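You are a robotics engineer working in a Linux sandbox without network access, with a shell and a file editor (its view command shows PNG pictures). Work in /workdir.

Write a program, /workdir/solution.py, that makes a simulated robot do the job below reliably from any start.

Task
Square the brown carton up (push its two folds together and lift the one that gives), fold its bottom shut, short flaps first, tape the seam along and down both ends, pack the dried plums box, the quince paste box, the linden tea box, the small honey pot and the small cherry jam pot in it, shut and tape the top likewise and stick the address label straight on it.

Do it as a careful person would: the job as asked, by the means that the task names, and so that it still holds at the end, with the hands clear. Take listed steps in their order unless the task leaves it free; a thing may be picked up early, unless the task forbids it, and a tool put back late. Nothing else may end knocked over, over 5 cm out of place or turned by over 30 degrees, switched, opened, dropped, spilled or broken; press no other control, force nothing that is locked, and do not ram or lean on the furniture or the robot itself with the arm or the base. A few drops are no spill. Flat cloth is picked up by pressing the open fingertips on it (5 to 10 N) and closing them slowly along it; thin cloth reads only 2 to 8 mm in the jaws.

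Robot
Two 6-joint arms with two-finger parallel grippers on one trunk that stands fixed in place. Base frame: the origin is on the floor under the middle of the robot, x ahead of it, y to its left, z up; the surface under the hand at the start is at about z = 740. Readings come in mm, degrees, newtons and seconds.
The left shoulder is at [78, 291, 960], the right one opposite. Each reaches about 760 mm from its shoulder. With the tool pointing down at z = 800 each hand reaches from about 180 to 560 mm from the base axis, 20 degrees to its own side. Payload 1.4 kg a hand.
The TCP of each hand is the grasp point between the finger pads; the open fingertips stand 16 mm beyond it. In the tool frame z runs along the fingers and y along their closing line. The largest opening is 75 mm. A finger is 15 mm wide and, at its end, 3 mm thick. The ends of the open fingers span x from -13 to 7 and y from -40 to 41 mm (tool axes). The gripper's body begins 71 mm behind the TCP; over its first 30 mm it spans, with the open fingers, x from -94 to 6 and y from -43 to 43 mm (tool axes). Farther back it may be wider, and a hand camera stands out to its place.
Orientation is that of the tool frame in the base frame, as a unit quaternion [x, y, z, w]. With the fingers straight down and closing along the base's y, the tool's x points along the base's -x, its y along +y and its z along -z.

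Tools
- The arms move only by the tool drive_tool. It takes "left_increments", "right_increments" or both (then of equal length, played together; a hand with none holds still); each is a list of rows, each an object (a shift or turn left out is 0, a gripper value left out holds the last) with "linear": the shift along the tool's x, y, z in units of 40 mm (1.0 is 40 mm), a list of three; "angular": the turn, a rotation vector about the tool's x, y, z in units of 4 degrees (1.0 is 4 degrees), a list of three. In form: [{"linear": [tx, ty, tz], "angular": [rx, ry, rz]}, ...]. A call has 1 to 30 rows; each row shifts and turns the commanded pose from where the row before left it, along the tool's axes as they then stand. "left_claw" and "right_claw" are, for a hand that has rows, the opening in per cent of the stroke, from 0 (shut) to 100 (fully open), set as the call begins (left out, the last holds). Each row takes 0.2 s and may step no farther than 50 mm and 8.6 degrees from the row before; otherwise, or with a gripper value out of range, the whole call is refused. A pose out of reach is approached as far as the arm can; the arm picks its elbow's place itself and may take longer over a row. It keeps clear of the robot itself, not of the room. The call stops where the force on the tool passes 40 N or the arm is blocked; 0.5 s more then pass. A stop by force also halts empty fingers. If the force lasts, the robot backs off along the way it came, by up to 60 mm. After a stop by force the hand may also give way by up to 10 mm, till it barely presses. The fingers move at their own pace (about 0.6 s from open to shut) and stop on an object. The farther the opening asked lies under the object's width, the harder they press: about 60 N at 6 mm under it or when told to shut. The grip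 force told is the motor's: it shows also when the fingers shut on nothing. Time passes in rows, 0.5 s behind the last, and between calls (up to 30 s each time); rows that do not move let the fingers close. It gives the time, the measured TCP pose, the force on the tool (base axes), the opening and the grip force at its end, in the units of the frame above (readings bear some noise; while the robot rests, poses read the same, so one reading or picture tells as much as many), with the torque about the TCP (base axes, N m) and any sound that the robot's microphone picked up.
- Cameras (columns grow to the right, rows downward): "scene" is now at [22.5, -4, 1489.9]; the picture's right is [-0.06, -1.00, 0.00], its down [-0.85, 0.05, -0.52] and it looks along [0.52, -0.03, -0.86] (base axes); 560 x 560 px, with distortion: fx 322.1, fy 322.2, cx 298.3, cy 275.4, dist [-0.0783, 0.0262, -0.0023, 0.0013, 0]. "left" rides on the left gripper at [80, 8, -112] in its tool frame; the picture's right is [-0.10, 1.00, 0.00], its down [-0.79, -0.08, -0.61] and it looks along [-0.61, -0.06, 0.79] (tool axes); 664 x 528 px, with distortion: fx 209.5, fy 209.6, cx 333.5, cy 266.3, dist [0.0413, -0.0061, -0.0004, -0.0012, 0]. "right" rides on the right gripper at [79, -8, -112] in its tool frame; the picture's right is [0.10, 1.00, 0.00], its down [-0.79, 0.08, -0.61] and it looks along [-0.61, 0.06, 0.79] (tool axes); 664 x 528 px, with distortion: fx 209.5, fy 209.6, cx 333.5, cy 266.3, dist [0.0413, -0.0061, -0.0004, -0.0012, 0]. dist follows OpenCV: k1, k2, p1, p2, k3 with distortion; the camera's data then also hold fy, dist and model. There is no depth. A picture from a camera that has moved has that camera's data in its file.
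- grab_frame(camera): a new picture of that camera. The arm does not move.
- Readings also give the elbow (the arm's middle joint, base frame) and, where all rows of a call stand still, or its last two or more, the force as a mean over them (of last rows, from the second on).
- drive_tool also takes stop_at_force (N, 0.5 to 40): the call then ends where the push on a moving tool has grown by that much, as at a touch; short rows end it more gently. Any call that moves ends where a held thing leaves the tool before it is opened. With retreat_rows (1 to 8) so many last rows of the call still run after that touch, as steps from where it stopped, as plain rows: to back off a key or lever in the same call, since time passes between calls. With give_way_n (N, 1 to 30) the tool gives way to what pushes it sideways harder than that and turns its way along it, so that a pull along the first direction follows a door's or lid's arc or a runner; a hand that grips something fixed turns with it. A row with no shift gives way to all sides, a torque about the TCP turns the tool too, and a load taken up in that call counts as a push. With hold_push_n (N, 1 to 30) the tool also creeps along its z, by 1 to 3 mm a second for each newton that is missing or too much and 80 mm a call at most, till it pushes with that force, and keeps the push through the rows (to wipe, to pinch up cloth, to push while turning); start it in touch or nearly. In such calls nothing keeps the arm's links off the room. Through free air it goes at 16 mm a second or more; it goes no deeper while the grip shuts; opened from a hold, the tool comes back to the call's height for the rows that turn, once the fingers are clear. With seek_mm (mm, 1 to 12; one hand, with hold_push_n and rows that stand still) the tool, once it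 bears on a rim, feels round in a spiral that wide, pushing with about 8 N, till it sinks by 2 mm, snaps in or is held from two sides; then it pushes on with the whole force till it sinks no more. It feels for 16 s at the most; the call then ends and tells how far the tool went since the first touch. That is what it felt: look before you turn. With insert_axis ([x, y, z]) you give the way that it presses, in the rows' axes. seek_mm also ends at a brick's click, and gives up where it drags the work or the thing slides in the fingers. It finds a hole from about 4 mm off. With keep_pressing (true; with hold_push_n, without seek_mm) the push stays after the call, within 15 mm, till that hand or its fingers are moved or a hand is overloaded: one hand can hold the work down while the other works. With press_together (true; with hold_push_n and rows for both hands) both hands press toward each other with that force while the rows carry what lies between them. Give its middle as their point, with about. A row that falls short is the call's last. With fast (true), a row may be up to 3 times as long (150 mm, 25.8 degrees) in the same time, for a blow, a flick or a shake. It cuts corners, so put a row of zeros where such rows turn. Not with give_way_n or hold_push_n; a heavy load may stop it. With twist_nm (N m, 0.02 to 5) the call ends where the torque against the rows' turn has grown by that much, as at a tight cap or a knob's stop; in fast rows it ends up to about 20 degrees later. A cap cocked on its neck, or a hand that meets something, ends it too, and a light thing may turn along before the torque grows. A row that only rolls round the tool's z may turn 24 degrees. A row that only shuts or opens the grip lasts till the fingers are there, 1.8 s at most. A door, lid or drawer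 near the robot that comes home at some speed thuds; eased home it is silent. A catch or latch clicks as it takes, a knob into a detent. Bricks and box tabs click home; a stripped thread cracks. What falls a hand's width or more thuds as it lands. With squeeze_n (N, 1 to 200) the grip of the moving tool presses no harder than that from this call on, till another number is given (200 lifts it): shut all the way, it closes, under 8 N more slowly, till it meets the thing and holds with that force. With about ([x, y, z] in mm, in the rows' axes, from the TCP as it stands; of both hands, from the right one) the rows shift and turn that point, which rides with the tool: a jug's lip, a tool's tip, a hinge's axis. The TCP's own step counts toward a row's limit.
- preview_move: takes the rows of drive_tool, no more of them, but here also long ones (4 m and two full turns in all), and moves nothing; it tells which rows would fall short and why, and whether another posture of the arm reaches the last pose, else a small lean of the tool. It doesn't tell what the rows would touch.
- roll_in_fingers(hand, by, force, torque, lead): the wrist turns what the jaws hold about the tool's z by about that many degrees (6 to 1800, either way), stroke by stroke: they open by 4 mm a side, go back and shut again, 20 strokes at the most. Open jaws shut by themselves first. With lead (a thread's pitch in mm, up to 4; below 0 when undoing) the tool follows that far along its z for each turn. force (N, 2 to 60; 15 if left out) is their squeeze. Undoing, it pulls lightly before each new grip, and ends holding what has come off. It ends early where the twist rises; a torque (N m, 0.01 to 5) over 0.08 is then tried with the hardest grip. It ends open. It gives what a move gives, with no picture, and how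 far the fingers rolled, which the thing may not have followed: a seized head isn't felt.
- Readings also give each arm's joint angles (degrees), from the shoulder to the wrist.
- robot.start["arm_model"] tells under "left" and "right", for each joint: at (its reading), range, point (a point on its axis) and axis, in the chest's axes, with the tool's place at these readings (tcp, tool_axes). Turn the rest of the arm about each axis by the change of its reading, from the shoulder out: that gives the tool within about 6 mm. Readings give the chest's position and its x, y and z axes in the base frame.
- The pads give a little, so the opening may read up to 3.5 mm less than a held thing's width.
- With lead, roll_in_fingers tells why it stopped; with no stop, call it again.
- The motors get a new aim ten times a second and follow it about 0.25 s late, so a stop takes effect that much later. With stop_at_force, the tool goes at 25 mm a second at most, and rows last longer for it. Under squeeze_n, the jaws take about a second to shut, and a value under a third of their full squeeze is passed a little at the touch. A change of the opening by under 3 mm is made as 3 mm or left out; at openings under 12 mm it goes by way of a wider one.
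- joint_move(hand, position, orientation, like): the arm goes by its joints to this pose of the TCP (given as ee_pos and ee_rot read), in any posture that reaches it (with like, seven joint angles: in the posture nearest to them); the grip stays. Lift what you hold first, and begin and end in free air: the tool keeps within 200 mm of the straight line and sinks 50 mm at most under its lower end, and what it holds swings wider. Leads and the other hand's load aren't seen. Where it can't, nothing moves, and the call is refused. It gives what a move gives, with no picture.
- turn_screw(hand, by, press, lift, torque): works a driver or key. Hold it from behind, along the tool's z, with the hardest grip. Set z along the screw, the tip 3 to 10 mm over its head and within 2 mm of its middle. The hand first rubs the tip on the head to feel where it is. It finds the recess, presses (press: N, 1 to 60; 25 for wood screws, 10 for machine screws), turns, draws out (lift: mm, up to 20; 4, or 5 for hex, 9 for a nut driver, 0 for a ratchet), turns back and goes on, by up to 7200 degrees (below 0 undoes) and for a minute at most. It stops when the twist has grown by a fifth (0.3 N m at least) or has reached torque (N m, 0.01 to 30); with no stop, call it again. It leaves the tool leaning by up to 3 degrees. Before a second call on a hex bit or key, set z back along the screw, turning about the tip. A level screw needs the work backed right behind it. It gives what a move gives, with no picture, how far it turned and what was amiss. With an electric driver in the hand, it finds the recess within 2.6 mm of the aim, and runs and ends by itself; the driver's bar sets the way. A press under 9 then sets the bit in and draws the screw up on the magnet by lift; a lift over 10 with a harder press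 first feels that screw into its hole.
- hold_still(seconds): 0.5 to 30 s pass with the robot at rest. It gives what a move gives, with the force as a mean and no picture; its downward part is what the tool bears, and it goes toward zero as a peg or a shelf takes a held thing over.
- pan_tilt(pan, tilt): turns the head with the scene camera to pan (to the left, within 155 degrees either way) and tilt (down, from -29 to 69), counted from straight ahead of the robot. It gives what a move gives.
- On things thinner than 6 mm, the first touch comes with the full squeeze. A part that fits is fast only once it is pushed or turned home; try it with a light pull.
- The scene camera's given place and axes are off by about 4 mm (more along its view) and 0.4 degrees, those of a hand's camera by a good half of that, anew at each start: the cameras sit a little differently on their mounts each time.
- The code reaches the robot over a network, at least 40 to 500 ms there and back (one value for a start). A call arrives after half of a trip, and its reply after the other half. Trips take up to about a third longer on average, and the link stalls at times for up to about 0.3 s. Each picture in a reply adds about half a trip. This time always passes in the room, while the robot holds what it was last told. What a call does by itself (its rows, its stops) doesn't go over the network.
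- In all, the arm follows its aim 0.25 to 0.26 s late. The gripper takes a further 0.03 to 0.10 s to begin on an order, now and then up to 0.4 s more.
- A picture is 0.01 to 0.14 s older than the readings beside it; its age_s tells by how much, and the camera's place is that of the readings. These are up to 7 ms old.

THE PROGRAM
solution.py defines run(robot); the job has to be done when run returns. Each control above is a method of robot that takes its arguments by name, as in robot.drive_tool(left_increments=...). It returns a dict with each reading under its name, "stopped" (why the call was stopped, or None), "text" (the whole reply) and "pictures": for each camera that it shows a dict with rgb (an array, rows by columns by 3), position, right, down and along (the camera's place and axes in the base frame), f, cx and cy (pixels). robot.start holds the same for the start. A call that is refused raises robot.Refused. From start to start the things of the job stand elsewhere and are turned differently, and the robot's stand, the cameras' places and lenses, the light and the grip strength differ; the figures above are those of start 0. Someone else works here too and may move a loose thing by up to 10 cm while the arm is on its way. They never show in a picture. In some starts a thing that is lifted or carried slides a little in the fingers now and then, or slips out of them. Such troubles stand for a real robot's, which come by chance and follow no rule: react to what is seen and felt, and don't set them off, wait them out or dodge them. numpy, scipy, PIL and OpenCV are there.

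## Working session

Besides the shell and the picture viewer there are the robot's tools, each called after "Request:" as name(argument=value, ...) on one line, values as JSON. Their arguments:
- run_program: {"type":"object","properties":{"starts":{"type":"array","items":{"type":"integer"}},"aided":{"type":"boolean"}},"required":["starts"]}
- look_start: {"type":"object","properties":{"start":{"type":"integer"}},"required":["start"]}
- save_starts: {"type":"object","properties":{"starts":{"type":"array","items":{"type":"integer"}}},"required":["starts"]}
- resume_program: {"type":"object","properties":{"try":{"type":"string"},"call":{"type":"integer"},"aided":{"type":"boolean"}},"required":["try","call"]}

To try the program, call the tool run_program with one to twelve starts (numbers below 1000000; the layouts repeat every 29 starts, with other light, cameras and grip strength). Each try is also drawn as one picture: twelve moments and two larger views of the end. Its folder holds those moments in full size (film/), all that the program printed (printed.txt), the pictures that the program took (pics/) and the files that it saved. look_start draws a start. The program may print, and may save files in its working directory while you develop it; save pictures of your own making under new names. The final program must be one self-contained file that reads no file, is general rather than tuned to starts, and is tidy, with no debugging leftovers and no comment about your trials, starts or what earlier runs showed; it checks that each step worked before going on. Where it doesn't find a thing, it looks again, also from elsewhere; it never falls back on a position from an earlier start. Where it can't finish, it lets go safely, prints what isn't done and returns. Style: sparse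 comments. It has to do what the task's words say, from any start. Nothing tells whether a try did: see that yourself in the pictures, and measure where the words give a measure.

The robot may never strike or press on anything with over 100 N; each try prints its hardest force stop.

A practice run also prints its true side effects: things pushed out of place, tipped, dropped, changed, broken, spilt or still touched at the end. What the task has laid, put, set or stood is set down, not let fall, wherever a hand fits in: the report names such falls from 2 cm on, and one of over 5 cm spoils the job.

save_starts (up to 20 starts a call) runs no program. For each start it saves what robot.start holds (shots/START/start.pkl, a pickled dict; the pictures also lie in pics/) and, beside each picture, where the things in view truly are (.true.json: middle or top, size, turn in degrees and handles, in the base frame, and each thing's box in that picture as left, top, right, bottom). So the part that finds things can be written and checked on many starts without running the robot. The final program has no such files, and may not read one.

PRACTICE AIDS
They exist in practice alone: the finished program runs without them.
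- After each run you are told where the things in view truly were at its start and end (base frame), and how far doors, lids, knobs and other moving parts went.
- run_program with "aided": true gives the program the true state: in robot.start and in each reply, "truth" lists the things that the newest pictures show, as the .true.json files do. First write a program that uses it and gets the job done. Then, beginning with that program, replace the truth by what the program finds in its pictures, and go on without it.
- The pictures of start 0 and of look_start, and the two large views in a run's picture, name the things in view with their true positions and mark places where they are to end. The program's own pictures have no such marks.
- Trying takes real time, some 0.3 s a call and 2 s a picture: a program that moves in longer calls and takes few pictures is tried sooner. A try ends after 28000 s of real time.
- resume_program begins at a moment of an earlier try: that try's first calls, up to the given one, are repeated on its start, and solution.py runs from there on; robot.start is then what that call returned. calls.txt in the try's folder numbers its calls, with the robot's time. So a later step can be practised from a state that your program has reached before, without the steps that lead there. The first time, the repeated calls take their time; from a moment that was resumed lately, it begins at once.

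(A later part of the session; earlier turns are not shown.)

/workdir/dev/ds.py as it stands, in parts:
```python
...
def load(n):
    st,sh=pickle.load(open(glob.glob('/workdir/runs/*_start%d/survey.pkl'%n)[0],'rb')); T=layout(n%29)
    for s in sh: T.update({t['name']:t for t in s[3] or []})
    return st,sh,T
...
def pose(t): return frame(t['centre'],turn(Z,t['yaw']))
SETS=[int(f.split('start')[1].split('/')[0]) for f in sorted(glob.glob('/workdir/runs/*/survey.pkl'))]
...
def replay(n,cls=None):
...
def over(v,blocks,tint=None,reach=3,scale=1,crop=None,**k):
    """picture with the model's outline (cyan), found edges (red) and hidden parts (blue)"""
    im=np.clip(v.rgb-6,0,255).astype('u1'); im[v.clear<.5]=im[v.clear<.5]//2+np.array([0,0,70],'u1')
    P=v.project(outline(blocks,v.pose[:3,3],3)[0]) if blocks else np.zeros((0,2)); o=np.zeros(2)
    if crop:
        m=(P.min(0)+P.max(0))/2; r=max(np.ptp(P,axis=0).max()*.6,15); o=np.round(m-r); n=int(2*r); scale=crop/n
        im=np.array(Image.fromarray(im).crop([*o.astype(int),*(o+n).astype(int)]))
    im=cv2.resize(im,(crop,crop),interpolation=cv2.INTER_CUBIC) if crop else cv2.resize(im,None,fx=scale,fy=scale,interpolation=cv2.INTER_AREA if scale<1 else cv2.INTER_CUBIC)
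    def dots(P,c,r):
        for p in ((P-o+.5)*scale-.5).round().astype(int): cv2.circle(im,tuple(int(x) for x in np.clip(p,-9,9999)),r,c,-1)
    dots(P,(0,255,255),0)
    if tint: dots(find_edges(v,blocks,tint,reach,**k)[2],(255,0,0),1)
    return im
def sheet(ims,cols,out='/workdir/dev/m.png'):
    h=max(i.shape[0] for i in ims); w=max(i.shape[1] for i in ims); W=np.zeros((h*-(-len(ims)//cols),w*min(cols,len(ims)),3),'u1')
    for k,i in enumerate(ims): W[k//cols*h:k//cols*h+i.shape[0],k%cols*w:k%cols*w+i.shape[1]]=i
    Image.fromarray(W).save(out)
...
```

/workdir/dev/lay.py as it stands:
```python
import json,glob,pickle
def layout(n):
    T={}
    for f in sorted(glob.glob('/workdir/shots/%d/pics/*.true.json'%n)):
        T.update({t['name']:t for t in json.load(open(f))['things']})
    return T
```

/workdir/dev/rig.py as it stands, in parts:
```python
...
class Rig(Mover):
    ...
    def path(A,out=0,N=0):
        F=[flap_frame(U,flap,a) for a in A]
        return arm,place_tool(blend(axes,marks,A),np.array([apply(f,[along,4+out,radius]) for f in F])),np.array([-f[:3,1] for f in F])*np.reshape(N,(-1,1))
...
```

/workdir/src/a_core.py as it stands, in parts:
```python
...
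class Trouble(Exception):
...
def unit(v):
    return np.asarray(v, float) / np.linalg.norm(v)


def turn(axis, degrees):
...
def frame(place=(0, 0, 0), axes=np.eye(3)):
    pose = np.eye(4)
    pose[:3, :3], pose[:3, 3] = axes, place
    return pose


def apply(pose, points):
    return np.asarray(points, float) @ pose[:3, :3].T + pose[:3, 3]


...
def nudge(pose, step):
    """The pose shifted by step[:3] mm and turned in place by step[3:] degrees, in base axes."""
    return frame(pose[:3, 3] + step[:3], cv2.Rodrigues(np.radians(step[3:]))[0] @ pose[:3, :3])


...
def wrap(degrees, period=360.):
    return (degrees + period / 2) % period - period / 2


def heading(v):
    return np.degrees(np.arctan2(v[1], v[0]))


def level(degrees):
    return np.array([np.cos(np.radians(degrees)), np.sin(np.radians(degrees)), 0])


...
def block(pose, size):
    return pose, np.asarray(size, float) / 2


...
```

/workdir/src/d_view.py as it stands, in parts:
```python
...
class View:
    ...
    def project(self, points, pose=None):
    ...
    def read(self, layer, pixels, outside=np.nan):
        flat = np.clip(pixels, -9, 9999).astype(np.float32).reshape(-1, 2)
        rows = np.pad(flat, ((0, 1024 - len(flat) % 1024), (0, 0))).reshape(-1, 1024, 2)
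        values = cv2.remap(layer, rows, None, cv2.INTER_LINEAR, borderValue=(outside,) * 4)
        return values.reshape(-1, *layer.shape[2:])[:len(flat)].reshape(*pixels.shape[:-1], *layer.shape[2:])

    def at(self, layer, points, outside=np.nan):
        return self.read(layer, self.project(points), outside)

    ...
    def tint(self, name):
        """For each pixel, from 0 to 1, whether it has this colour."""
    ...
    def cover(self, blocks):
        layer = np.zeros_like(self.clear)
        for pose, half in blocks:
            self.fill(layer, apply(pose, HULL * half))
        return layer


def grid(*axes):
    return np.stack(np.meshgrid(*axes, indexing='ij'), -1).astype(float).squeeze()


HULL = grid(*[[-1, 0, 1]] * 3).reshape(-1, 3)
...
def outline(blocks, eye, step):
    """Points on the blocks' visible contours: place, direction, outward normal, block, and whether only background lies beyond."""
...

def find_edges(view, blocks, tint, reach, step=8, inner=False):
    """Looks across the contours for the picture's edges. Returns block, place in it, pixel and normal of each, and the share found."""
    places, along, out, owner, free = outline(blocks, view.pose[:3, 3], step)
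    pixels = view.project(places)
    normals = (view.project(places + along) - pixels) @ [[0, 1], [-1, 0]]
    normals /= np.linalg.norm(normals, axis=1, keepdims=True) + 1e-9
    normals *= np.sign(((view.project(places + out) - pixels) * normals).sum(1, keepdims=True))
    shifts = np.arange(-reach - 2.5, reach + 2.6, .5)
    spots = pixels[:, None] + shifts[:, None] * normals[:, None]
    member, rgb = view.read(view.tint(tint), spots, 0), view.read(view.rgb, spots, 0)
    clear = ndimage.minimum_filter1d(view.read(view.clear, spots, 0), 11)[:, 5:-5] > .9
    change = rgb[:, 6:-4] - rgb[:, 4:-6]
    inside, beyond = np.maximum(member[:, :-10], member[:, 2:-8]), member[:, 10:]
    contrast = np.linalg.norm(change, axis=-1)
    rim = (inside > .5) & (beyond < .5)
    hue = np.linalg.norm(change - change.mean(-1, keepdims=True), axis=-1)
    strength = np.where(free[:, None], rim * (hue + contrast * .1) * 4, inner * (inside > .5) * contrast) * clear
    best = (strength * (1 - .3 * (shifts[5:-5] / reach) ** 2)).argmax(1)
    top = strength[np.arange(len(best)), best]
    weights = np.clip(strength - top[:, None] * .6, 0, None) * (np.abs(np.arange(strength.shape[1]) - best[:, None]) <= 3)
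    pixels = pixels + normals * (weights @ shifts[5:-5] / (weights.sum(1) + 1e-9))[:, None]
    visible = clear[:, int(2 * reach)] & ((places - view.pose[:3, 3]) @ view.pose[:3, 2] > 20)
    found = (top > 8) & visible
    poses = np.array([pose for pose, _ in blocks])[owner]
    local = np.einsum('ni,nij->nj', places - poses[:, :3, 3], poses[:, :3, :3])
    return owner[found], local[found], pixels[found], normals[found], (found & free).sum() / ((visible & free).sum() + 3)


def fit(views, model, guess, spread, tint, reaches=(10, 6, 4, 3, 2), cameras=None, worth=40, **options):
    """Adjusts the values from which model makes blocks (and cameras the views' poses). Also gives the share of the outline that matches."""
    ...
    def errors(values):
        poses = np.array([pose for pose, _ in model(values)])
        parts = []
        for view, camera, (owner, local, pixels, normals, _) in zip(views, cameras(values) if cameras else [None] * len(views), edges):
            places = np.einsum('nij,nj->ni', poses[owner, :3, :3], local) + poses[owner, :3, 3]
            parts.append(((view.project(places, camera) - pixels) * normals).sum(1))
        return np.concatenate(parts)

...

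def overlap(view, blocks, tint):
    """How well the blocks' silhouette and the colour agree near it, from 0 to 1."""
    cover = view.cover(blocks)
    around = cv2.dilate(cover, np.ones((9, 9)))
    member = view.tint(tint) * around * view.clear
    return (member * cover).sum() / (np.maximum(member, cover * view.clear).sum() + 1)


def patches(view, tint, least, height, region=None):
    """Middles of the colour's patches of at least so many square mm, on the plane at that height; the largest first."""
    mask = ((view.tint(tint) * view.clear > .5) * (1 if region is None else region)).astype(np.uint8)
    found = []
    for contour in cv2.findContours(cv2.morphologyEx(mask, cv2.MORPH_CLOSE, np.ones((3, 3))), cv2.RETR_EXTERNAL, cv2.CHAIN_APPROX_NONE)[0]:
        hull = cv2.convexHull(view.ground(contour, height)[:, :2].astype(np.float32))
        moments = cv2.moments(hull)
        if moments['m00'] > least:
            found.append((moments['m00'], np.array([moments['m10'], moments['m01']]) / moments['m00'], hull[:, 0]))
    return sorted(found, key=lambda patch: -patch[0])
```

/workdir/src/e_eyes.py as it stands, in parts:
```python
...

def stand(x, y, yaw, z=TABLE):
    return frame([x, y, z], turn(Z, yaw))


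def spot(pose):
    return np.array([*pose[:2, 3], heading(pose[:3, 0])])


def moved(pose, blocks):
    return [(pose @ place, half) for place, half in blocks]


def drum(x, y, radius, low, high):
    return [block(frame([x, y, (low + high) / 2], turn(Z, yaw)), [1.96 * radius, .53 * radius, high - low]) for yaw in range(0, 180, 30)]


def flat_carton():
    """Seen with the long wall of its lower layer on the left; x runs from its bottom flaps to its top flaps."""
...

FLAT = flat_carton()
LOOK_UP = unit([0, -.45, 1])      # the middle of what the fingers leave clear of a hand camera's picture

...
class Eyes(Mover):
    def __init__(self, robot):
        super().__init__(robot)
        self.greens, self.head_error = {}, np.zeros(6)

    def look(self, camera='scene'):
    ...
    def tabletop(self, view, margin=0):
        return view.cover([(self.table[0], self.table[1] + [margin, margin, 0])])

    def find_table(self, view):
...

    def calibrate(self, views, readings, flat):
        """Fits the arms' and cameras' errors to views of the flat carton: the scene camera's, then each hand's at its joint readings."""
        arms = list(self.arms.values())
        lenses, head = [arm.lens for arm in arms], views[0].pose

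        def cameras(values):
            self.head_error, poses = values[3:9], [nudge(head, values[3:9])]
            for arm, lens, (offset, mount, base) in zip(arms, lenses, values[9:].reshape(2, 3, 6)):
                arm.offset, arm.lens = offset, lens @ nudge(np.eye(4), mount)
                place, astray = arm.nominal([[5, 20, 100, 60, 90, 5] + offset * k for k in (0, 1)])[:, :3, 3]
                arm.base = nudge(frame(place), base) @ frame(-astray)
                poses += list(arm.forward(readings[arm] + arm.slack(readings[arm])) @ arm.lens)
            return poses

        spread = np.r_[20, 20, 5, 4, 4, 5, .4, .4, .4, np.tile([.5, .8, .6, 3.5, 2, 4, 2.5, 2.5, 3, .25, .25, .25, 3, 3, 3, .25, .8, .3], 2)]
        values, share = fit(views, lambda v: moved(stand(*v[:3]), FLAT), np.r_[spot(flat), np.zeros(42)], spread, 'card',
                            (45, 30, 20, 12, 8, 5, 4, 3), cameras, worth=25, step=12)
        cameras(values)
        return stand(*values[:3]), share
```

View /workdir/dev/m.png

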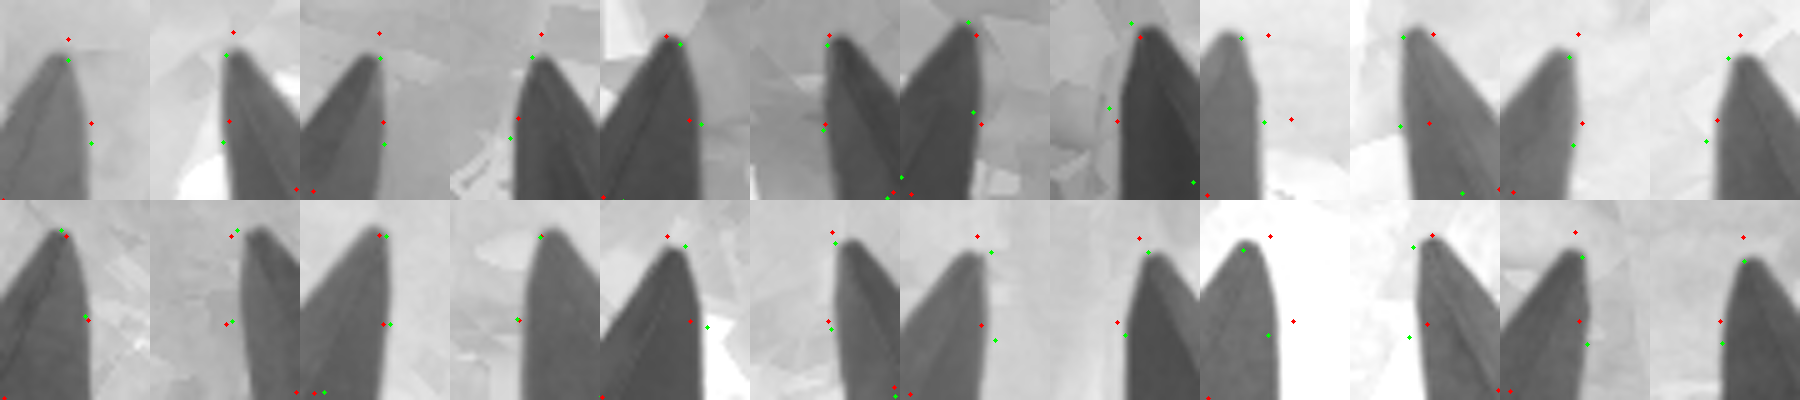

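```bash
cd /workdir
cat >> dev/ds.py <<'E'
def calibrated(n,cls=None):
    b,shots,T=replay(n,cls); b.find_table(shots[0][2]); arms,b.head_error,K,poses=pickle.load(open('/tmp/cal%d.pkl'%n,'rb'))
    for h,a in b.arms.items(): vars(a).update(vars(arms[h]))
    for s,p in zip(shots,poses): s[2].pose=p
    return b,[s[2] for s in shots],T,K
E
cat > /tmp/t2.py <<'E'
import sys; sys.path[:0]=['/workdir/dev']
from ds import *
C={}
for n in SETS:
    b,V,T,K=calibrated(n)
    for nm in('small honey pot','small cherry jam pot','red tape gun','label feeder'):
        if nm not in T: continue
        t=T[nm]; bl=[block(pose(t),t['size'])]
        if 'pot' in nm: bl=moved(stand(*t['centre'][:2],0),drum(0,0,26,0,43))
        if 'gun' in nm: bl=moved(pose(t)@frame([-66.7,-17.7,0]),[block(frame([-23,0,0]),[128,22,30])]+drum(100,26,55,-24,24)+drum(206,-33,12,-24,24))
        for v in V[1:]:
            P=np.vstack([apply(p,HULL*h) for p,h in bl]); c=v.at(v.clear,P,0).mean()
            if c>.93 and ((P-v.pose[:3,3])@v.pose[:3,2]).min()>50: C.setdefault(nm,[]).append((np.linalg.norm(P.mean(0)-v.pose[:3,3]),over(v,bl,crop=330)))
sheet([im for nm,c in C.items() for _,im in sorted(c,key=lambda x:x[0])[:6:2]],6)
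E
python3 /tmp/t2.py
```

```text
(no output)
```

View /workdir/dev/m.png

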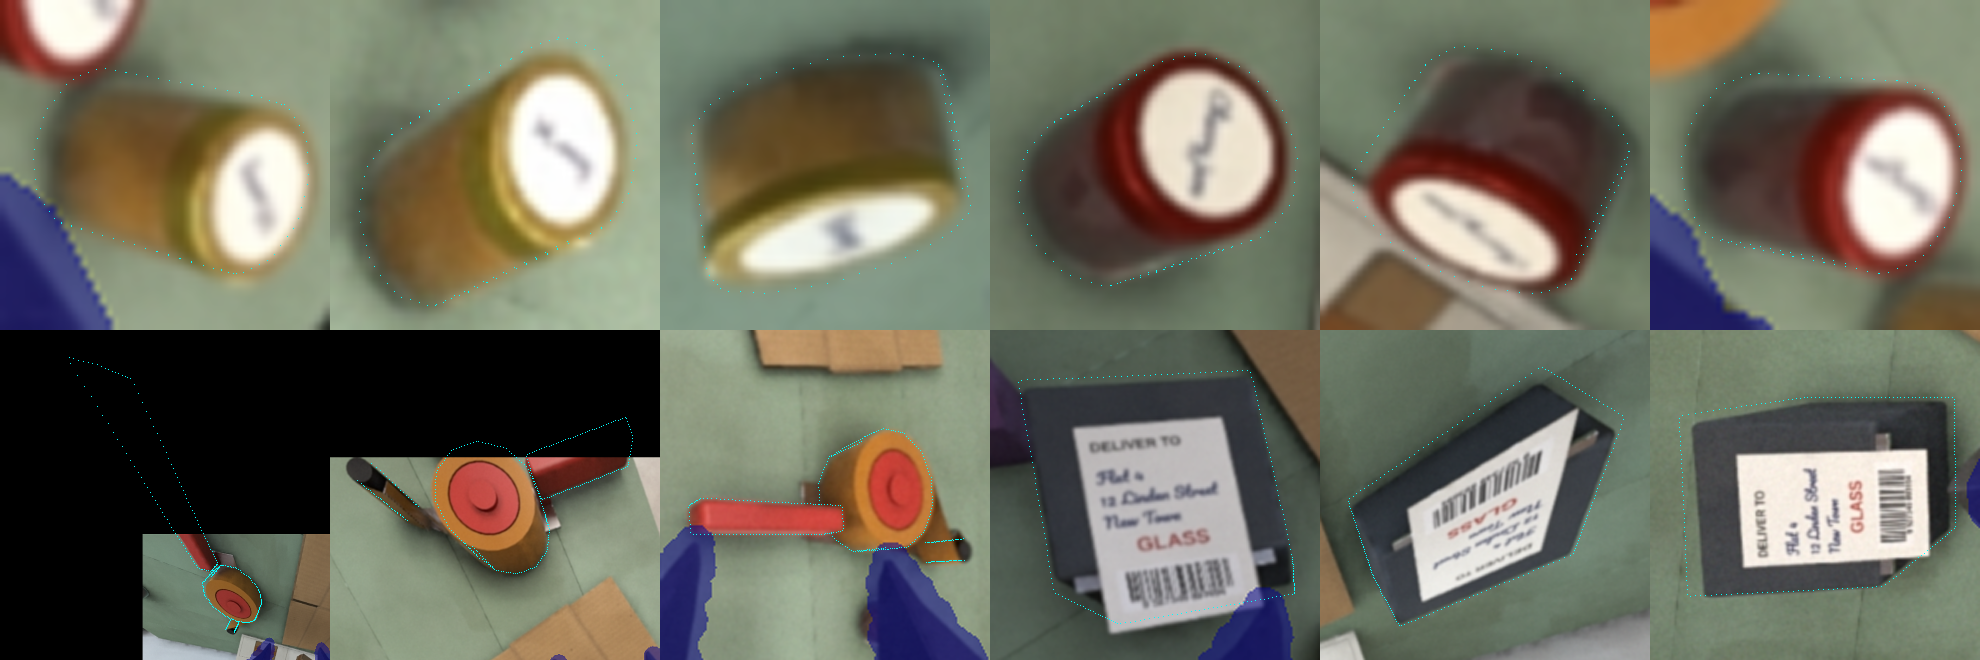

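```bash
cd /workdir && cat > /tmp/t7.py <<'E'
import sys; sys.path[:0]=['/workdir/dev']
from ds import *
def lf(v): return [block(stand(*v[:3])@frame(axes=turn(Y,v[3]))@frame([1,0,v[5]/2]),[2,v[4],v[5]])]
ims=[]
for n in SETS:
    b,V,T,K=calibrated(n); o=[]
    def near(P): return [v for v in V if v.at(v.clear,P[None],0)[0]>.9 and unit(P-v.pose[:3,3])@v.pose[:3,2]>.5]
    for nm in('small honey pot','small cherry jam pot'):
        t=T[nm]; best=max((fit(near(np.array(t['centre'])),lambda v:moved(stand(*v[:2],0),drum(0,0,r,42,43)),t['centre'][:2],3,'white',(3,2,2)) +(r,) for r in(18,19,20,21,22)),key=lambda x:x[1]); o+=[best[0]-t['centre'][:2],best[1:]]
    print(n,*o)
    if 'red tape gun' in T:
        G=pose(T['red tape gun'])@frame([-66.7,-17.7,0]); 
        def gun(v): return moved(G@nudge(np.eye(4),[*v[:2],0,0,0,v[2]]),[block(frame([-23,0,0]),[128,22,HH])]+drum(100,26,RR,23,25))
        for HH,RR in((30,36),(30,38),(36,37),(24,37)):
            x,s=fit(near(apply(G,[50,10,0])),gun,[0,0,0],[3,3,1],'red',(4,3,2,2)); print('    gun',HH,RR,x,'%.2f'%s)
        if len(ims)<4: ims+=[over(v,gun(x),'red',crop=450) for v in sorted(near(apply(G,[50,10,0])),key=lambda v:np.linalg.norm(v.pose[:3,3]-G[:3,3]))[3:5]]
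    v=V[0]; a,m,h=patches(v,'white',20000,TABLE,b.tabletop(v))[0]; 
    best=max((fit(V,lf,[h[:,0].min()+20,h[h[:,0]<h[:,0].min()+120][:,1].mean(),yaw,25,400,300],[30,30,10,5,.01,.01],'white',(20,12,8,5,3,2)) for yaw in(-12,0)),key=lambda x:x[1]); print('    leaflet',*best)
    if len(ims)>=4 and len(ims)<8: ims+=[over(v,lf(best[0]),'white',crop=450) for v in(V[0],V[3])]
sheet(ims,4)
E
python3 /tmp/t7.py
```

```text
11 [-1.57  0.19] (np.float64(0.7543936092955701), 20) [-3.25  0.17] (np.float64(0.6645189504373178), 18)
    gun 30 36 [0.88 2.38 0.12] 0.86
    gun 30 38 [ 0.09  1.54 -0.28] 0.84
    gun 36 37 [ 1.45 -1.36  1.95] 0.67
    gun 24 37 [1.12 1.47 0.5 ] 0.87
    leaflet [ 696.35 -141.57   -2.15   35.42  400.    300.  ] 0.43015082609551597
13 [-2.57  0.41] (np.float64(0.6333333333333334), 20) [-2.57  0.15] (np.float64(0.5213039192949906), 19)
    gun 30 36 [0.69 0.3  0.96] 0.68
    gun 30 38 [ 0.51 -0.55  0.28] 0.66
    gun 36 37 [ 1.38 -1.19  1.46] 0.57
    gun 24 37 [0.85 0.69 0.26] 0.69
    leaflet [603.35  -9.82 -15.06  28.68 400.   300.  ] 0.37287833742517135Traceback (most recent call last):
  File "/tmp/t7.py", line 19, in <module>
    if len(ims)>=4 and len(ims)<8: ims+=[over(v,lf(best[0]),'white',crop=450) for v in(V[0],V[3])]
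                                         ~~~~^^^^^^^^^^^^^^^^^^^^^^^^^^^^^^^^
  File "/workdir/dev/ds.py", line 36, in over
    im=np.array(Image.fromarray(im).crop([*o.astype(int),*(o+n).astype(int)]))
                ~~~~~~~~~~~~~~~~~~~~~~~~^^^^^^^^^^^^^^^^^^^^^^^^^^^^^^^^^^^^^
    return self._new(self._crop(self.im, box))
                     ~~~~~~~~~~^^^^^^^^^^^^^^
    _decompression_bomb_check(absolute_values)
    ~~~~~~~~~~~~~~~~~~~~~~~~~^^^^^^^^^^^^^^^^^
    raise DecompressionBombError(msg)
PIL.Image.DecompressionBombError: Image size (12486487565273940548100 pixels) exceeds limit of 178956970 pixels, could be decompression bomb DOS attack.
```

View /workdir/dev/m.png

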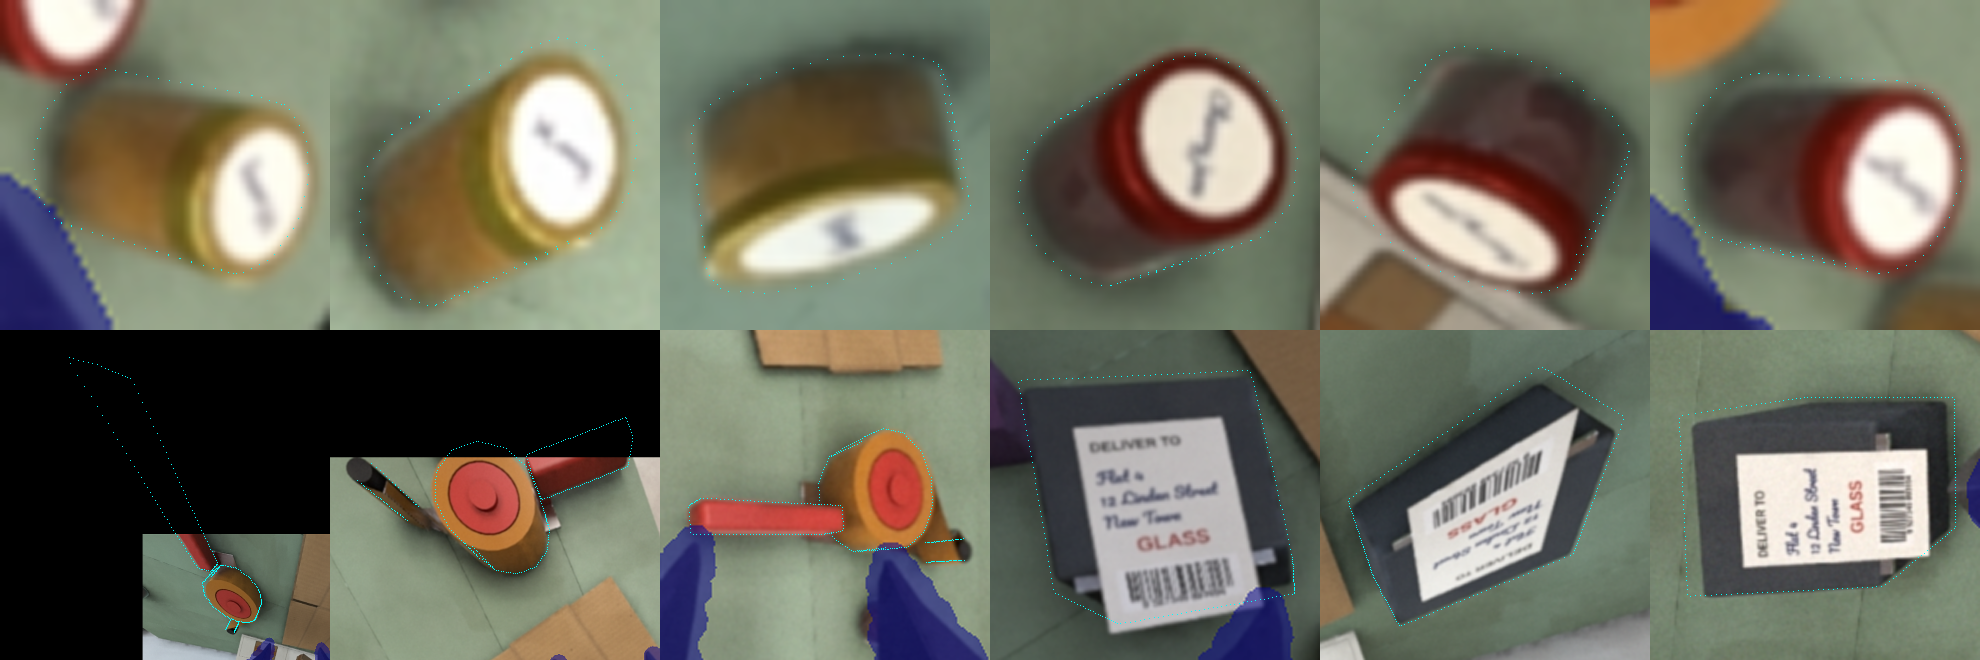

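```bash
cd /workdir && python3 - <<'E'
s=open('src/d_view.py').read()
s=s.replace("""    poses = np.array([pose for pose, _ in blocks])[owner]
    local = np.einsum('ni,nij->nj', places - poses[:, :3, 3], poses[:, :3, :3])
""","""    local = np.einsum('nij,nj->ni', np.linalg.inv(stretched(blocks))[owner, :3], np.c_[places, np.ones(len(places))])
""")
s=s.replace("poses = np.array([pose for pose, _ in model(values)])","poses = stretched(model(values))")
s=s.replace("def find_edges(","def stretched(blocks):\n    return np.array([pose * np.r_[half, 1] for pose, half in blocks])\n\n\ndef find_edges(")
open('src/d_view.py','w').write(s)
s=open('dev/ds.py').read()
s=s.replace("m=(P.min(0)+P.max(0))/2; r=max(np.ptp(P,axis=0).max()*.6,15)","C=np.clip(P,0,660); m=(C.min(0)+C.max(0))/2; r=max(np.ptp(C,axis=0).max()*.6,15)")
open('dev/ds.py','w').write(s)
E
cat > /tmp/t7.py <<'E'
import sys; sys.path[:0]=['/workdir/dev']
from ds import *
def lf(v): return [block(stand(*v[:3])@frame(axes=turn(Y,v[3]))@frame([1,0,v[5]/2]),[2,v[4],v[5]])]
ims=[]
for n in SETS:
    b,V,T,K=calibrated(n); o=[]
    def near(P): return [v for v in V if v.at(v.clear,P[None],0)[0]>.9 and unit(P-v.pose[:3,3])@v.pose[:3,2]>.5]
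    for nm in('small honey pot','small cherry jam pot'):
        t=T[nm]; x,s=fit(near(np.array(t['centre'])),lambda v:moved(stand(*v[:2],0),drum(0,0,v[2],v[3]-1,v[3])),[*t['centre'][:2],20,43],[3,3,2,2],'white',(3,2,2)); o+=[x-[*t['centre'][:2],0,0],round(s,2)]
    print(n,*o)
    if 'red tape gun' in T:
        G=pose(T['red tape gun'])@frame([-66.7,-17.7,0]); 
        def gun(v): return moved(G@nudge(np.eye(4),[*v[:2],0,0,0,v[2]]),[block(frame([v[3],v[9],0]),v[4:7])]+drum(100,26,v[7],v[8]-1,v[8]))
        x,s=fit(near(apply(G,[50,10,0])),gun,[0,0,0,-23,128,22,28,37,25,0],[3,3,.5,4,5,2,4,2,2,2],'red',(4,3,2,2,2)); print('    gun',x,'%.2f'%s)
        if len(ims)<4: ims+=[over(v,gun(x),'red',crop=400) for v in sorted(near(apply(G,[50,10,0])),key=lambda v:np.linalg.norm(v.pose[:3,3]-G[:3,3]))[4:6]]
    v=V[0]; a,m,h=patches(v,'white',20000,TABLE,b.tabletop(v))[0]; 
    best=max((fit(V,lf,[h[:,0].min()+20,h[h[:,0]<h[:,0].min()+120][:,1].mean(),yaw,30,400,320],[30,30,10,5,30,30],'white',(20,12,8,8,5,5,3,2)) for yaw in(-12,0)),key=lambda x:x[1]); print('    leaflet',*best)
    if len(ims)>=4 and len(ims)<8: ims+=[over(v,lf(best[0]),'white',crop=400) for v in(V[0],V[3])]
sheet(ims,4)
E
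python3 /tmp/t7.py
```

```text
11 [-2.11  0.07 18.69 42.06] 0.73 [-3.07 -0.77 18.8  42.51] 0.66
    gun [  0.64   2.42   0.38 -23.69 128.7   20.19  27.28  36.4   25.28  -0.97] 0.90
    leaflet [ 697.37 -108.85   -2.25   28.22  335.45  277.65] 0.5626441597418853
13 [-2.87  0.95 19.48 43.28] 0.63 [-2.28  1.41 18.59 44.58] 0.5
    gun [  1.04   1.9    0.12 -23.83 128.31  19.91  28.64  36.56  25.01  -1.29] 0.76
    leaflet [605.45  -1.33 -15.01  26.73 423.1  273.24] 0.4598229999556688
15 [-1.66 -1.26 18.52 42.75] 0.54 [-1.81  0.85 19.22 43.29] 0.59
    gun [  2.32   0.35  -0.47 -24.9  127.99  18.35  29.64  36.41  24.63  -1.06] 0.89
    leaflet [801.8  186.12   3.89  26.78 260.63 274.65] 0.42540619573280186
3 [-3.05  2.28 18.65 44.72] 0.8 [-2.82  2.18 19.07 44.84] 0.69
    gun [  0.65   3.29  -0.46 -23.44 127.67  18.65  29.13  36.15  26.18  -1.29] 0.76
    leaflet [615.78  15.18 -14.83  28.25 409.78 277.63] 0.4083752774262981
5 [-2.81  1.29 18.83 44.28] 0.72 [-1.76  1.45 19.25 43.03] 0.74
    gun [  1.02   0.1    0.27 -24.76 127.8   18.73  29.65  36.72  25.14  -0.46] 0.89
    leaflet [795.05 -23.83  -1.72  35.45 422.19 304.07] 0.2963618551707016
8 [ 0.41  0.8  19.65 42.32] 0.7 [ 1.11  0.93 19.3  42.09] 0.73
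    gun [  2.73   2.19   0.41 -23.95 127.04  18.47  29.26  36.51  25.18  -0.36] 0.86
    leaflet [837.96 -27.72  -2.59  26.57 330.07 275.15] 0.369087459531605
```

View /workdir/dev/m.png

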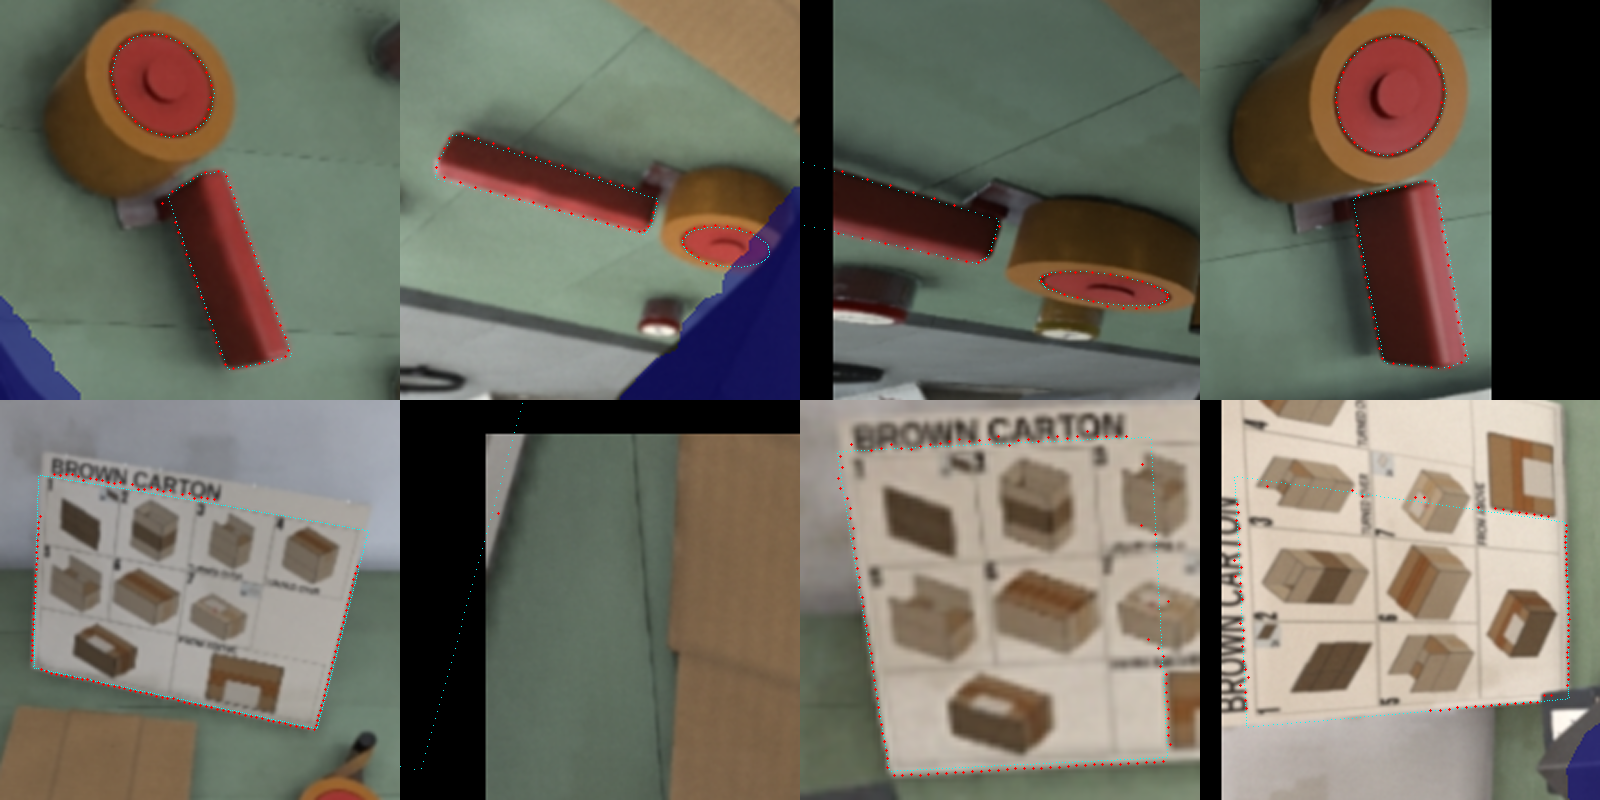

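```bash
cd /workdir && python3 - <<'E'
s=open('src/d_view.py').read()
a=s.index("def overlap("); b=s.index("def patches(")
s=s[:a]+'''def search(view, blocks, tint, middle, spread, step, yaws, beyond=None):
    """The best (match, x, y, yaw) on a grid for blocks on the table: the colour just inside their outline and not just outside."""
    offsets = np.arange(-spread, spread + 1, step)
    shifts, best = grid(offsets, offsets, 0).reshape(-1, 1, 3), (-1, 0, 0, 0)
    member, other = view.tint(tint), view.tint(beyond) if beyond else 1 - view.tint(tint)
    for yaw in yaws:
        places, _, out, _, free = outline(moved(stand(*middle, yaw), blocks), view.pose[:3, 3], max(6, step))
        inner, outer = (view.project(places[free] + out[free] * side * max(4, step * .8) + shifts) for side in (-1, 1))
        clear = view.read(view.clear, inner, 0) * view.read(view.clear, outer, 0)
        match = (view.read(member, inner, 0) * view.read(other, outer, 0) * clear).sum(1) / (.8 * clear.sum(1) + .2 * free.sum() + 1)
        best = max(best, (match.max(), *(middle + shifts[match.argmax(), 0, :2]), yaw))
    return best


'''+s[b:]
s=s.replace('''def grid(*axes):''','''def stand(x, y, yaw, z=TABLE):
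    return frame([x, y, z], turn(Z, yaw))


def spot(pose):
    return np.array([*pose[:2, 3], heading(pose[:3, 0])])


def moved(pose, blocks):
    return [(pose @ place, half) for place, half in blocks]


def grid(*axes):''')
open('src/d_view.py','w').write(s)
s=open('src/e_eyes.py').read()
a=s.index("def stand("); b=s.index("def drum(")
s=s[:a]+s[b:]
s=s.replace('''FLAT = flat_carton()
''','''def cuboid(low, high):
    return block(frame(np.add(low, high) / 2), np.subtract(high, low))


class Thing:
    """Something that stands on the table. It is known by marks, blocks of one colour, and maybe by spots of another colour."""

    def __init__(self, name, tint, marks, body, yaws, second=None):
        self.name, self.tint, self.marks, self.body, self.yaws, self.second = name, tint, marks, body, yaws, second
        self.size, self.pose = body[0][1] * 2, None


def packet(name, tint, length, width, height):
    body = [cuboid([-length / 2, -width / 2, 0], [length / 2, width / 2, height])]
    return Thing(name, tint, body, body, range(0, 180, 10))


def pot(name, lid):
    ring = [level(way) * 24 + Z * 40 for way in range(0, 360, 20)]
    return Thing(name, 'white', drum(0, 0, 19, 42.5, 43.5), [cuboid([-26, -26, 0], [26, 26, 43])], [0], (lid, ring))


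def all_things():
    around = range(0, 360, 8)
    return (Thing('tape gun', 'red', [cuboid([-88, -10, 14.5], [40, 9, 43.5]), *drum(100, 26, 36.5, 53, 54)],
                  [cuboid([-88, -11, 0], [45, 11, 45]), cuboid([45, -30, 0], [155, 81, 58]), cuboid([150, -46, 0], [219, 10, 58])], around),
            Thing('address label', 'white', [cuboid([-57, -38, 74.8], [57, 38, 75.2])],
                  [cuboid([-34, -60, 0], [86, 60, 75]), cuboid([-57, -38, 70], [0, 38, 75])], around,
                  ('slate', grid([45, 65, 75], [-50, -44, 44, 50], 73).reshape(-1, 3))),
            packet('dried plums box', 'purple', 85, 52, 36), packet('linden tea box', 'green', 75, 50, 40),
            packet('quince paste box', 'yellow', 75, 48, 28), pot('honey pot', 'yellow'), pot('cherry jam pot', 'red'))


FLAT = flat_carton()
LEAFLET = [block(frame(axes=turn(Y, 28)) @ frame([1, 0, 149]), [2, 420, 298])]
''')
s=s.replace('''        self.greens, self.head_error = {}, np.zeros(6)
''','''        self.greens, self.head_error, self.table, self.leaflet = {}, np.zeros(6), None, None
        self.gun, self.label, *self.goods = all_things()
''')
s=s.replace('''    def calibrate(''','''    def find_leaflet(self, view):
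        lower = [(LEAFLET[0][0] @ frame([0, 0, -99]), np.array([1, 210, 50]))]
        middle = apply(self.table[0], [80, 0, 0])[:2]
        _, *guess = max(search(view, lower, 'white', middle + [0, y], 140, 14, range(-24, 25, 4), 'table') for y in (-140, 140))
        values, share = fit([view], lambda v: moved(stand(*v), LEAFLET), guess, [10, 10, 3], 'white', (4, 3, 2))
        if share < .25:
            raise Trouble('the leaflet is not in view')
        self.leaflet = stand(*values)
        self.blocks['leaflet'] = moved(self.leaflet, [(LEAFLET[0][0] @ frame([30, 0, 0]), LEAFLET[0][1] + [30, 0, 0])])

    def match(self, view, thing, middle, spread):
        """How well the thing matches the view at the best pose near a place, and that pose."""
        def second(pose):
            return view.at(view.tint(thing.second[0]), apply(pose, thing.second[1]), 0).mean() if thing.second else 1

        score, *guess = search(view, thing.marks, thing.tint, middle, spread, max(3, spread / 5), thing.yaws)
        values, share = fit([view], lambda v: moved(stand(*v), thing.marks), guess, [6, 6, 6], thing.tint, (4, 3, 2), step=5)
        pose = max((stand(*values) @ frame(axes=turn(Z, yaw)) for yaw in (0, 180)), key=second)
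        score = search(view, thing.marks, thing.tint, pose[:2, 3], 0, 1, [spot(pose)[2]])[0]
        return (score + share) / 2 * min(1, second(pose) * 4), pose

    def find(self, view, thing):
        """Looks for the thing all over the table; whether it was found."""
        region = self.tabletop(view, 20) * (1 - view.cover(moved(self.leaflet, LEAFLET)))
        area = thing.marks[0][1][:2].prod() * 4 * (3 if len(thing.yaws) == 1 else 1)
        height = thing.marks[0][0][2, 3] + thing.marks[0][1][2] / 2
        spread = 90 if thing is self.gun else 12
        tries = [self.match(view, thing, middle, spread) for size, middle, _ in patches(view, thing.tint, area * .3, TABLE + height, region)[:9] if size < area * 5]
        score, pose = max(tries, key=lambda t: t[0], default=(0, None))
        self.scores = sorted((t[0] for t in tries), reverse=True)[:3]
        if score > .45:
            self.place(thing, pose)
        return score > .45

    def place(self, thing, pose):
        thing.pose = pose
        self.blocks[thing.name] = [] if pose is None else moved(pose, thing.body)

    def calibrate(''')
open('src/e_eyes.py','w').write(s)
E
cat >> dev/ds.py <<'E'
def thing_truth(T,name):
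    t=next((t for n,t in T.items() if n.endswith(name)),None)
    if t is None: return None
    p=stand(*t['centre'][:2],t['yaw'])
    return p@frame([-65.3,-16,0]) if 'gun' in name else p@frame(axes=turn(Z,90)) if 'label' in name else p
def thing_err(T,t):
    p=thing_truth(T,t.name)
    if p is None or t.pose is None: return None
    e=spot(t.pose)-spot(p); e[2]=0 if 'pot' in t.name else wrap(e[2],180 if 'box' in t.name else 360); return e
E
cat > /tmp/t8.py <<'E'
import sys; sys.path[:0]=['/workdir/dev']
from ds import *
np.set_printoptions(precision=1); ims=[]
for n in SETS:
    b,V,T,K=calibrated(n); v=V[0]; t0=time.time(); b.find_leaflet(v); print(n,'leaflet',spot(b.leaflet),'%.1fs'%(time.time()-t0),end='\n   ')
    for t in(b.gun,b.label,*b.goods): b.find(v,t); print(t.name[:5],thing_err(T,t),(np.array(b.scores)*100).astype(int),end=' ')
    print('%.1fs'%(time.time()-t0))
E
python3 /tmp/t8.py
```

```text
11 leaflet [698.2 -63.6  -2.7] 0.1s
   tape  [-1.   0.1  0.6] [93 92] addre [-1.5  0.7 -0.3] [97  0] dried [0.8 1.7 0.1] [64] linde [-0.2  1.8  0.7] [85] quinc [ 1.2  1.4 -0.8] [81 39] honey [-3.5  1.2  0. ] [90 53  0] cherr [-3.7 -0.3  0. ] [90  0  0] 0.8s
13 leaflet [603.1   0.4 -15.1] 0.1s
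   tape  [-1.3  0.   0.7] [94 73  8] addre [-4.5  1.5  0.6] [97  0] dried [-2.9  2.3 -1. ] [45] linde [-3.1  1.  -0. ] [84] quinc [-3.5  1.5  0.3] [83 26 19] honey [-3.2  1.2  0. ] [89 67  0] cherr [-4.1  1.7  0. ] [90  0  0] 1.0s
15 leaflet [802.  103.5   4.3] 0.1s
   tape  [ 1.2 -1.6 -0.1] [92 92 92] addre [-0.5 -0.3 -0.4] [96  3] dried [0.5 0.4 1.4] [75] linde [ 0.3 -0.4  0.3] [60] quinc [ 2.5 -0.5 -0.5] [56 26] honey [-2.7 -1.4  0. ] [89 70  0] cherr [-1.7 -0.8  0. ] [90  0  0] 1.0s
3 leaflet [636.8  99.  -15. ] 0.1s
   tape  [-1.1  1.1 -0.2] [93 91 14] addre [-1.6  1.1  0.1] [97  0] dried [-2.   2.1  0.3] [91] linde [-0.6  1.7 -0.1] [86] quinc [-1.7  1.7  0.7] [60 35 15] honey [-3.3  3.2  0. ] [90 71  0] cherr [-2.7  1.9  0. ] [89  0  0] 1.0s
5 leaflet [794.   64.   -0.9] 0.1s
   tape  [-0.9 -1.4  0.9] [92 89] addre [-2.5  2.3  0.5] [97] dried [-2.7  3.6 -0.6] [74] linde [-1.   2.7 -1.7] [82] quinc [-1.2  1.8 -0.7] [81 29] honey [-2.9  0.9  0. ] [89 66  0] cherr [-2.6  1.6  0. ] [90  0  0] 0.8s
8 leaflet [834.1  18.8  -2.8] 0.1s
   tape  [-0.1  0.6  0.5] [88 40] addre [-1.8  0.7  0.4] [97] dried [ 0.2  1.6 -1.5] [52] linde [ 0.6  0.5 -2.9] [76] quinc [-0.2  2.8  1. ] [79 40] honey [-1.5  1.5  0. ] [89 65  0] cherr [-1.4  2.   0. ] [90  0  0] 0.7s
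```

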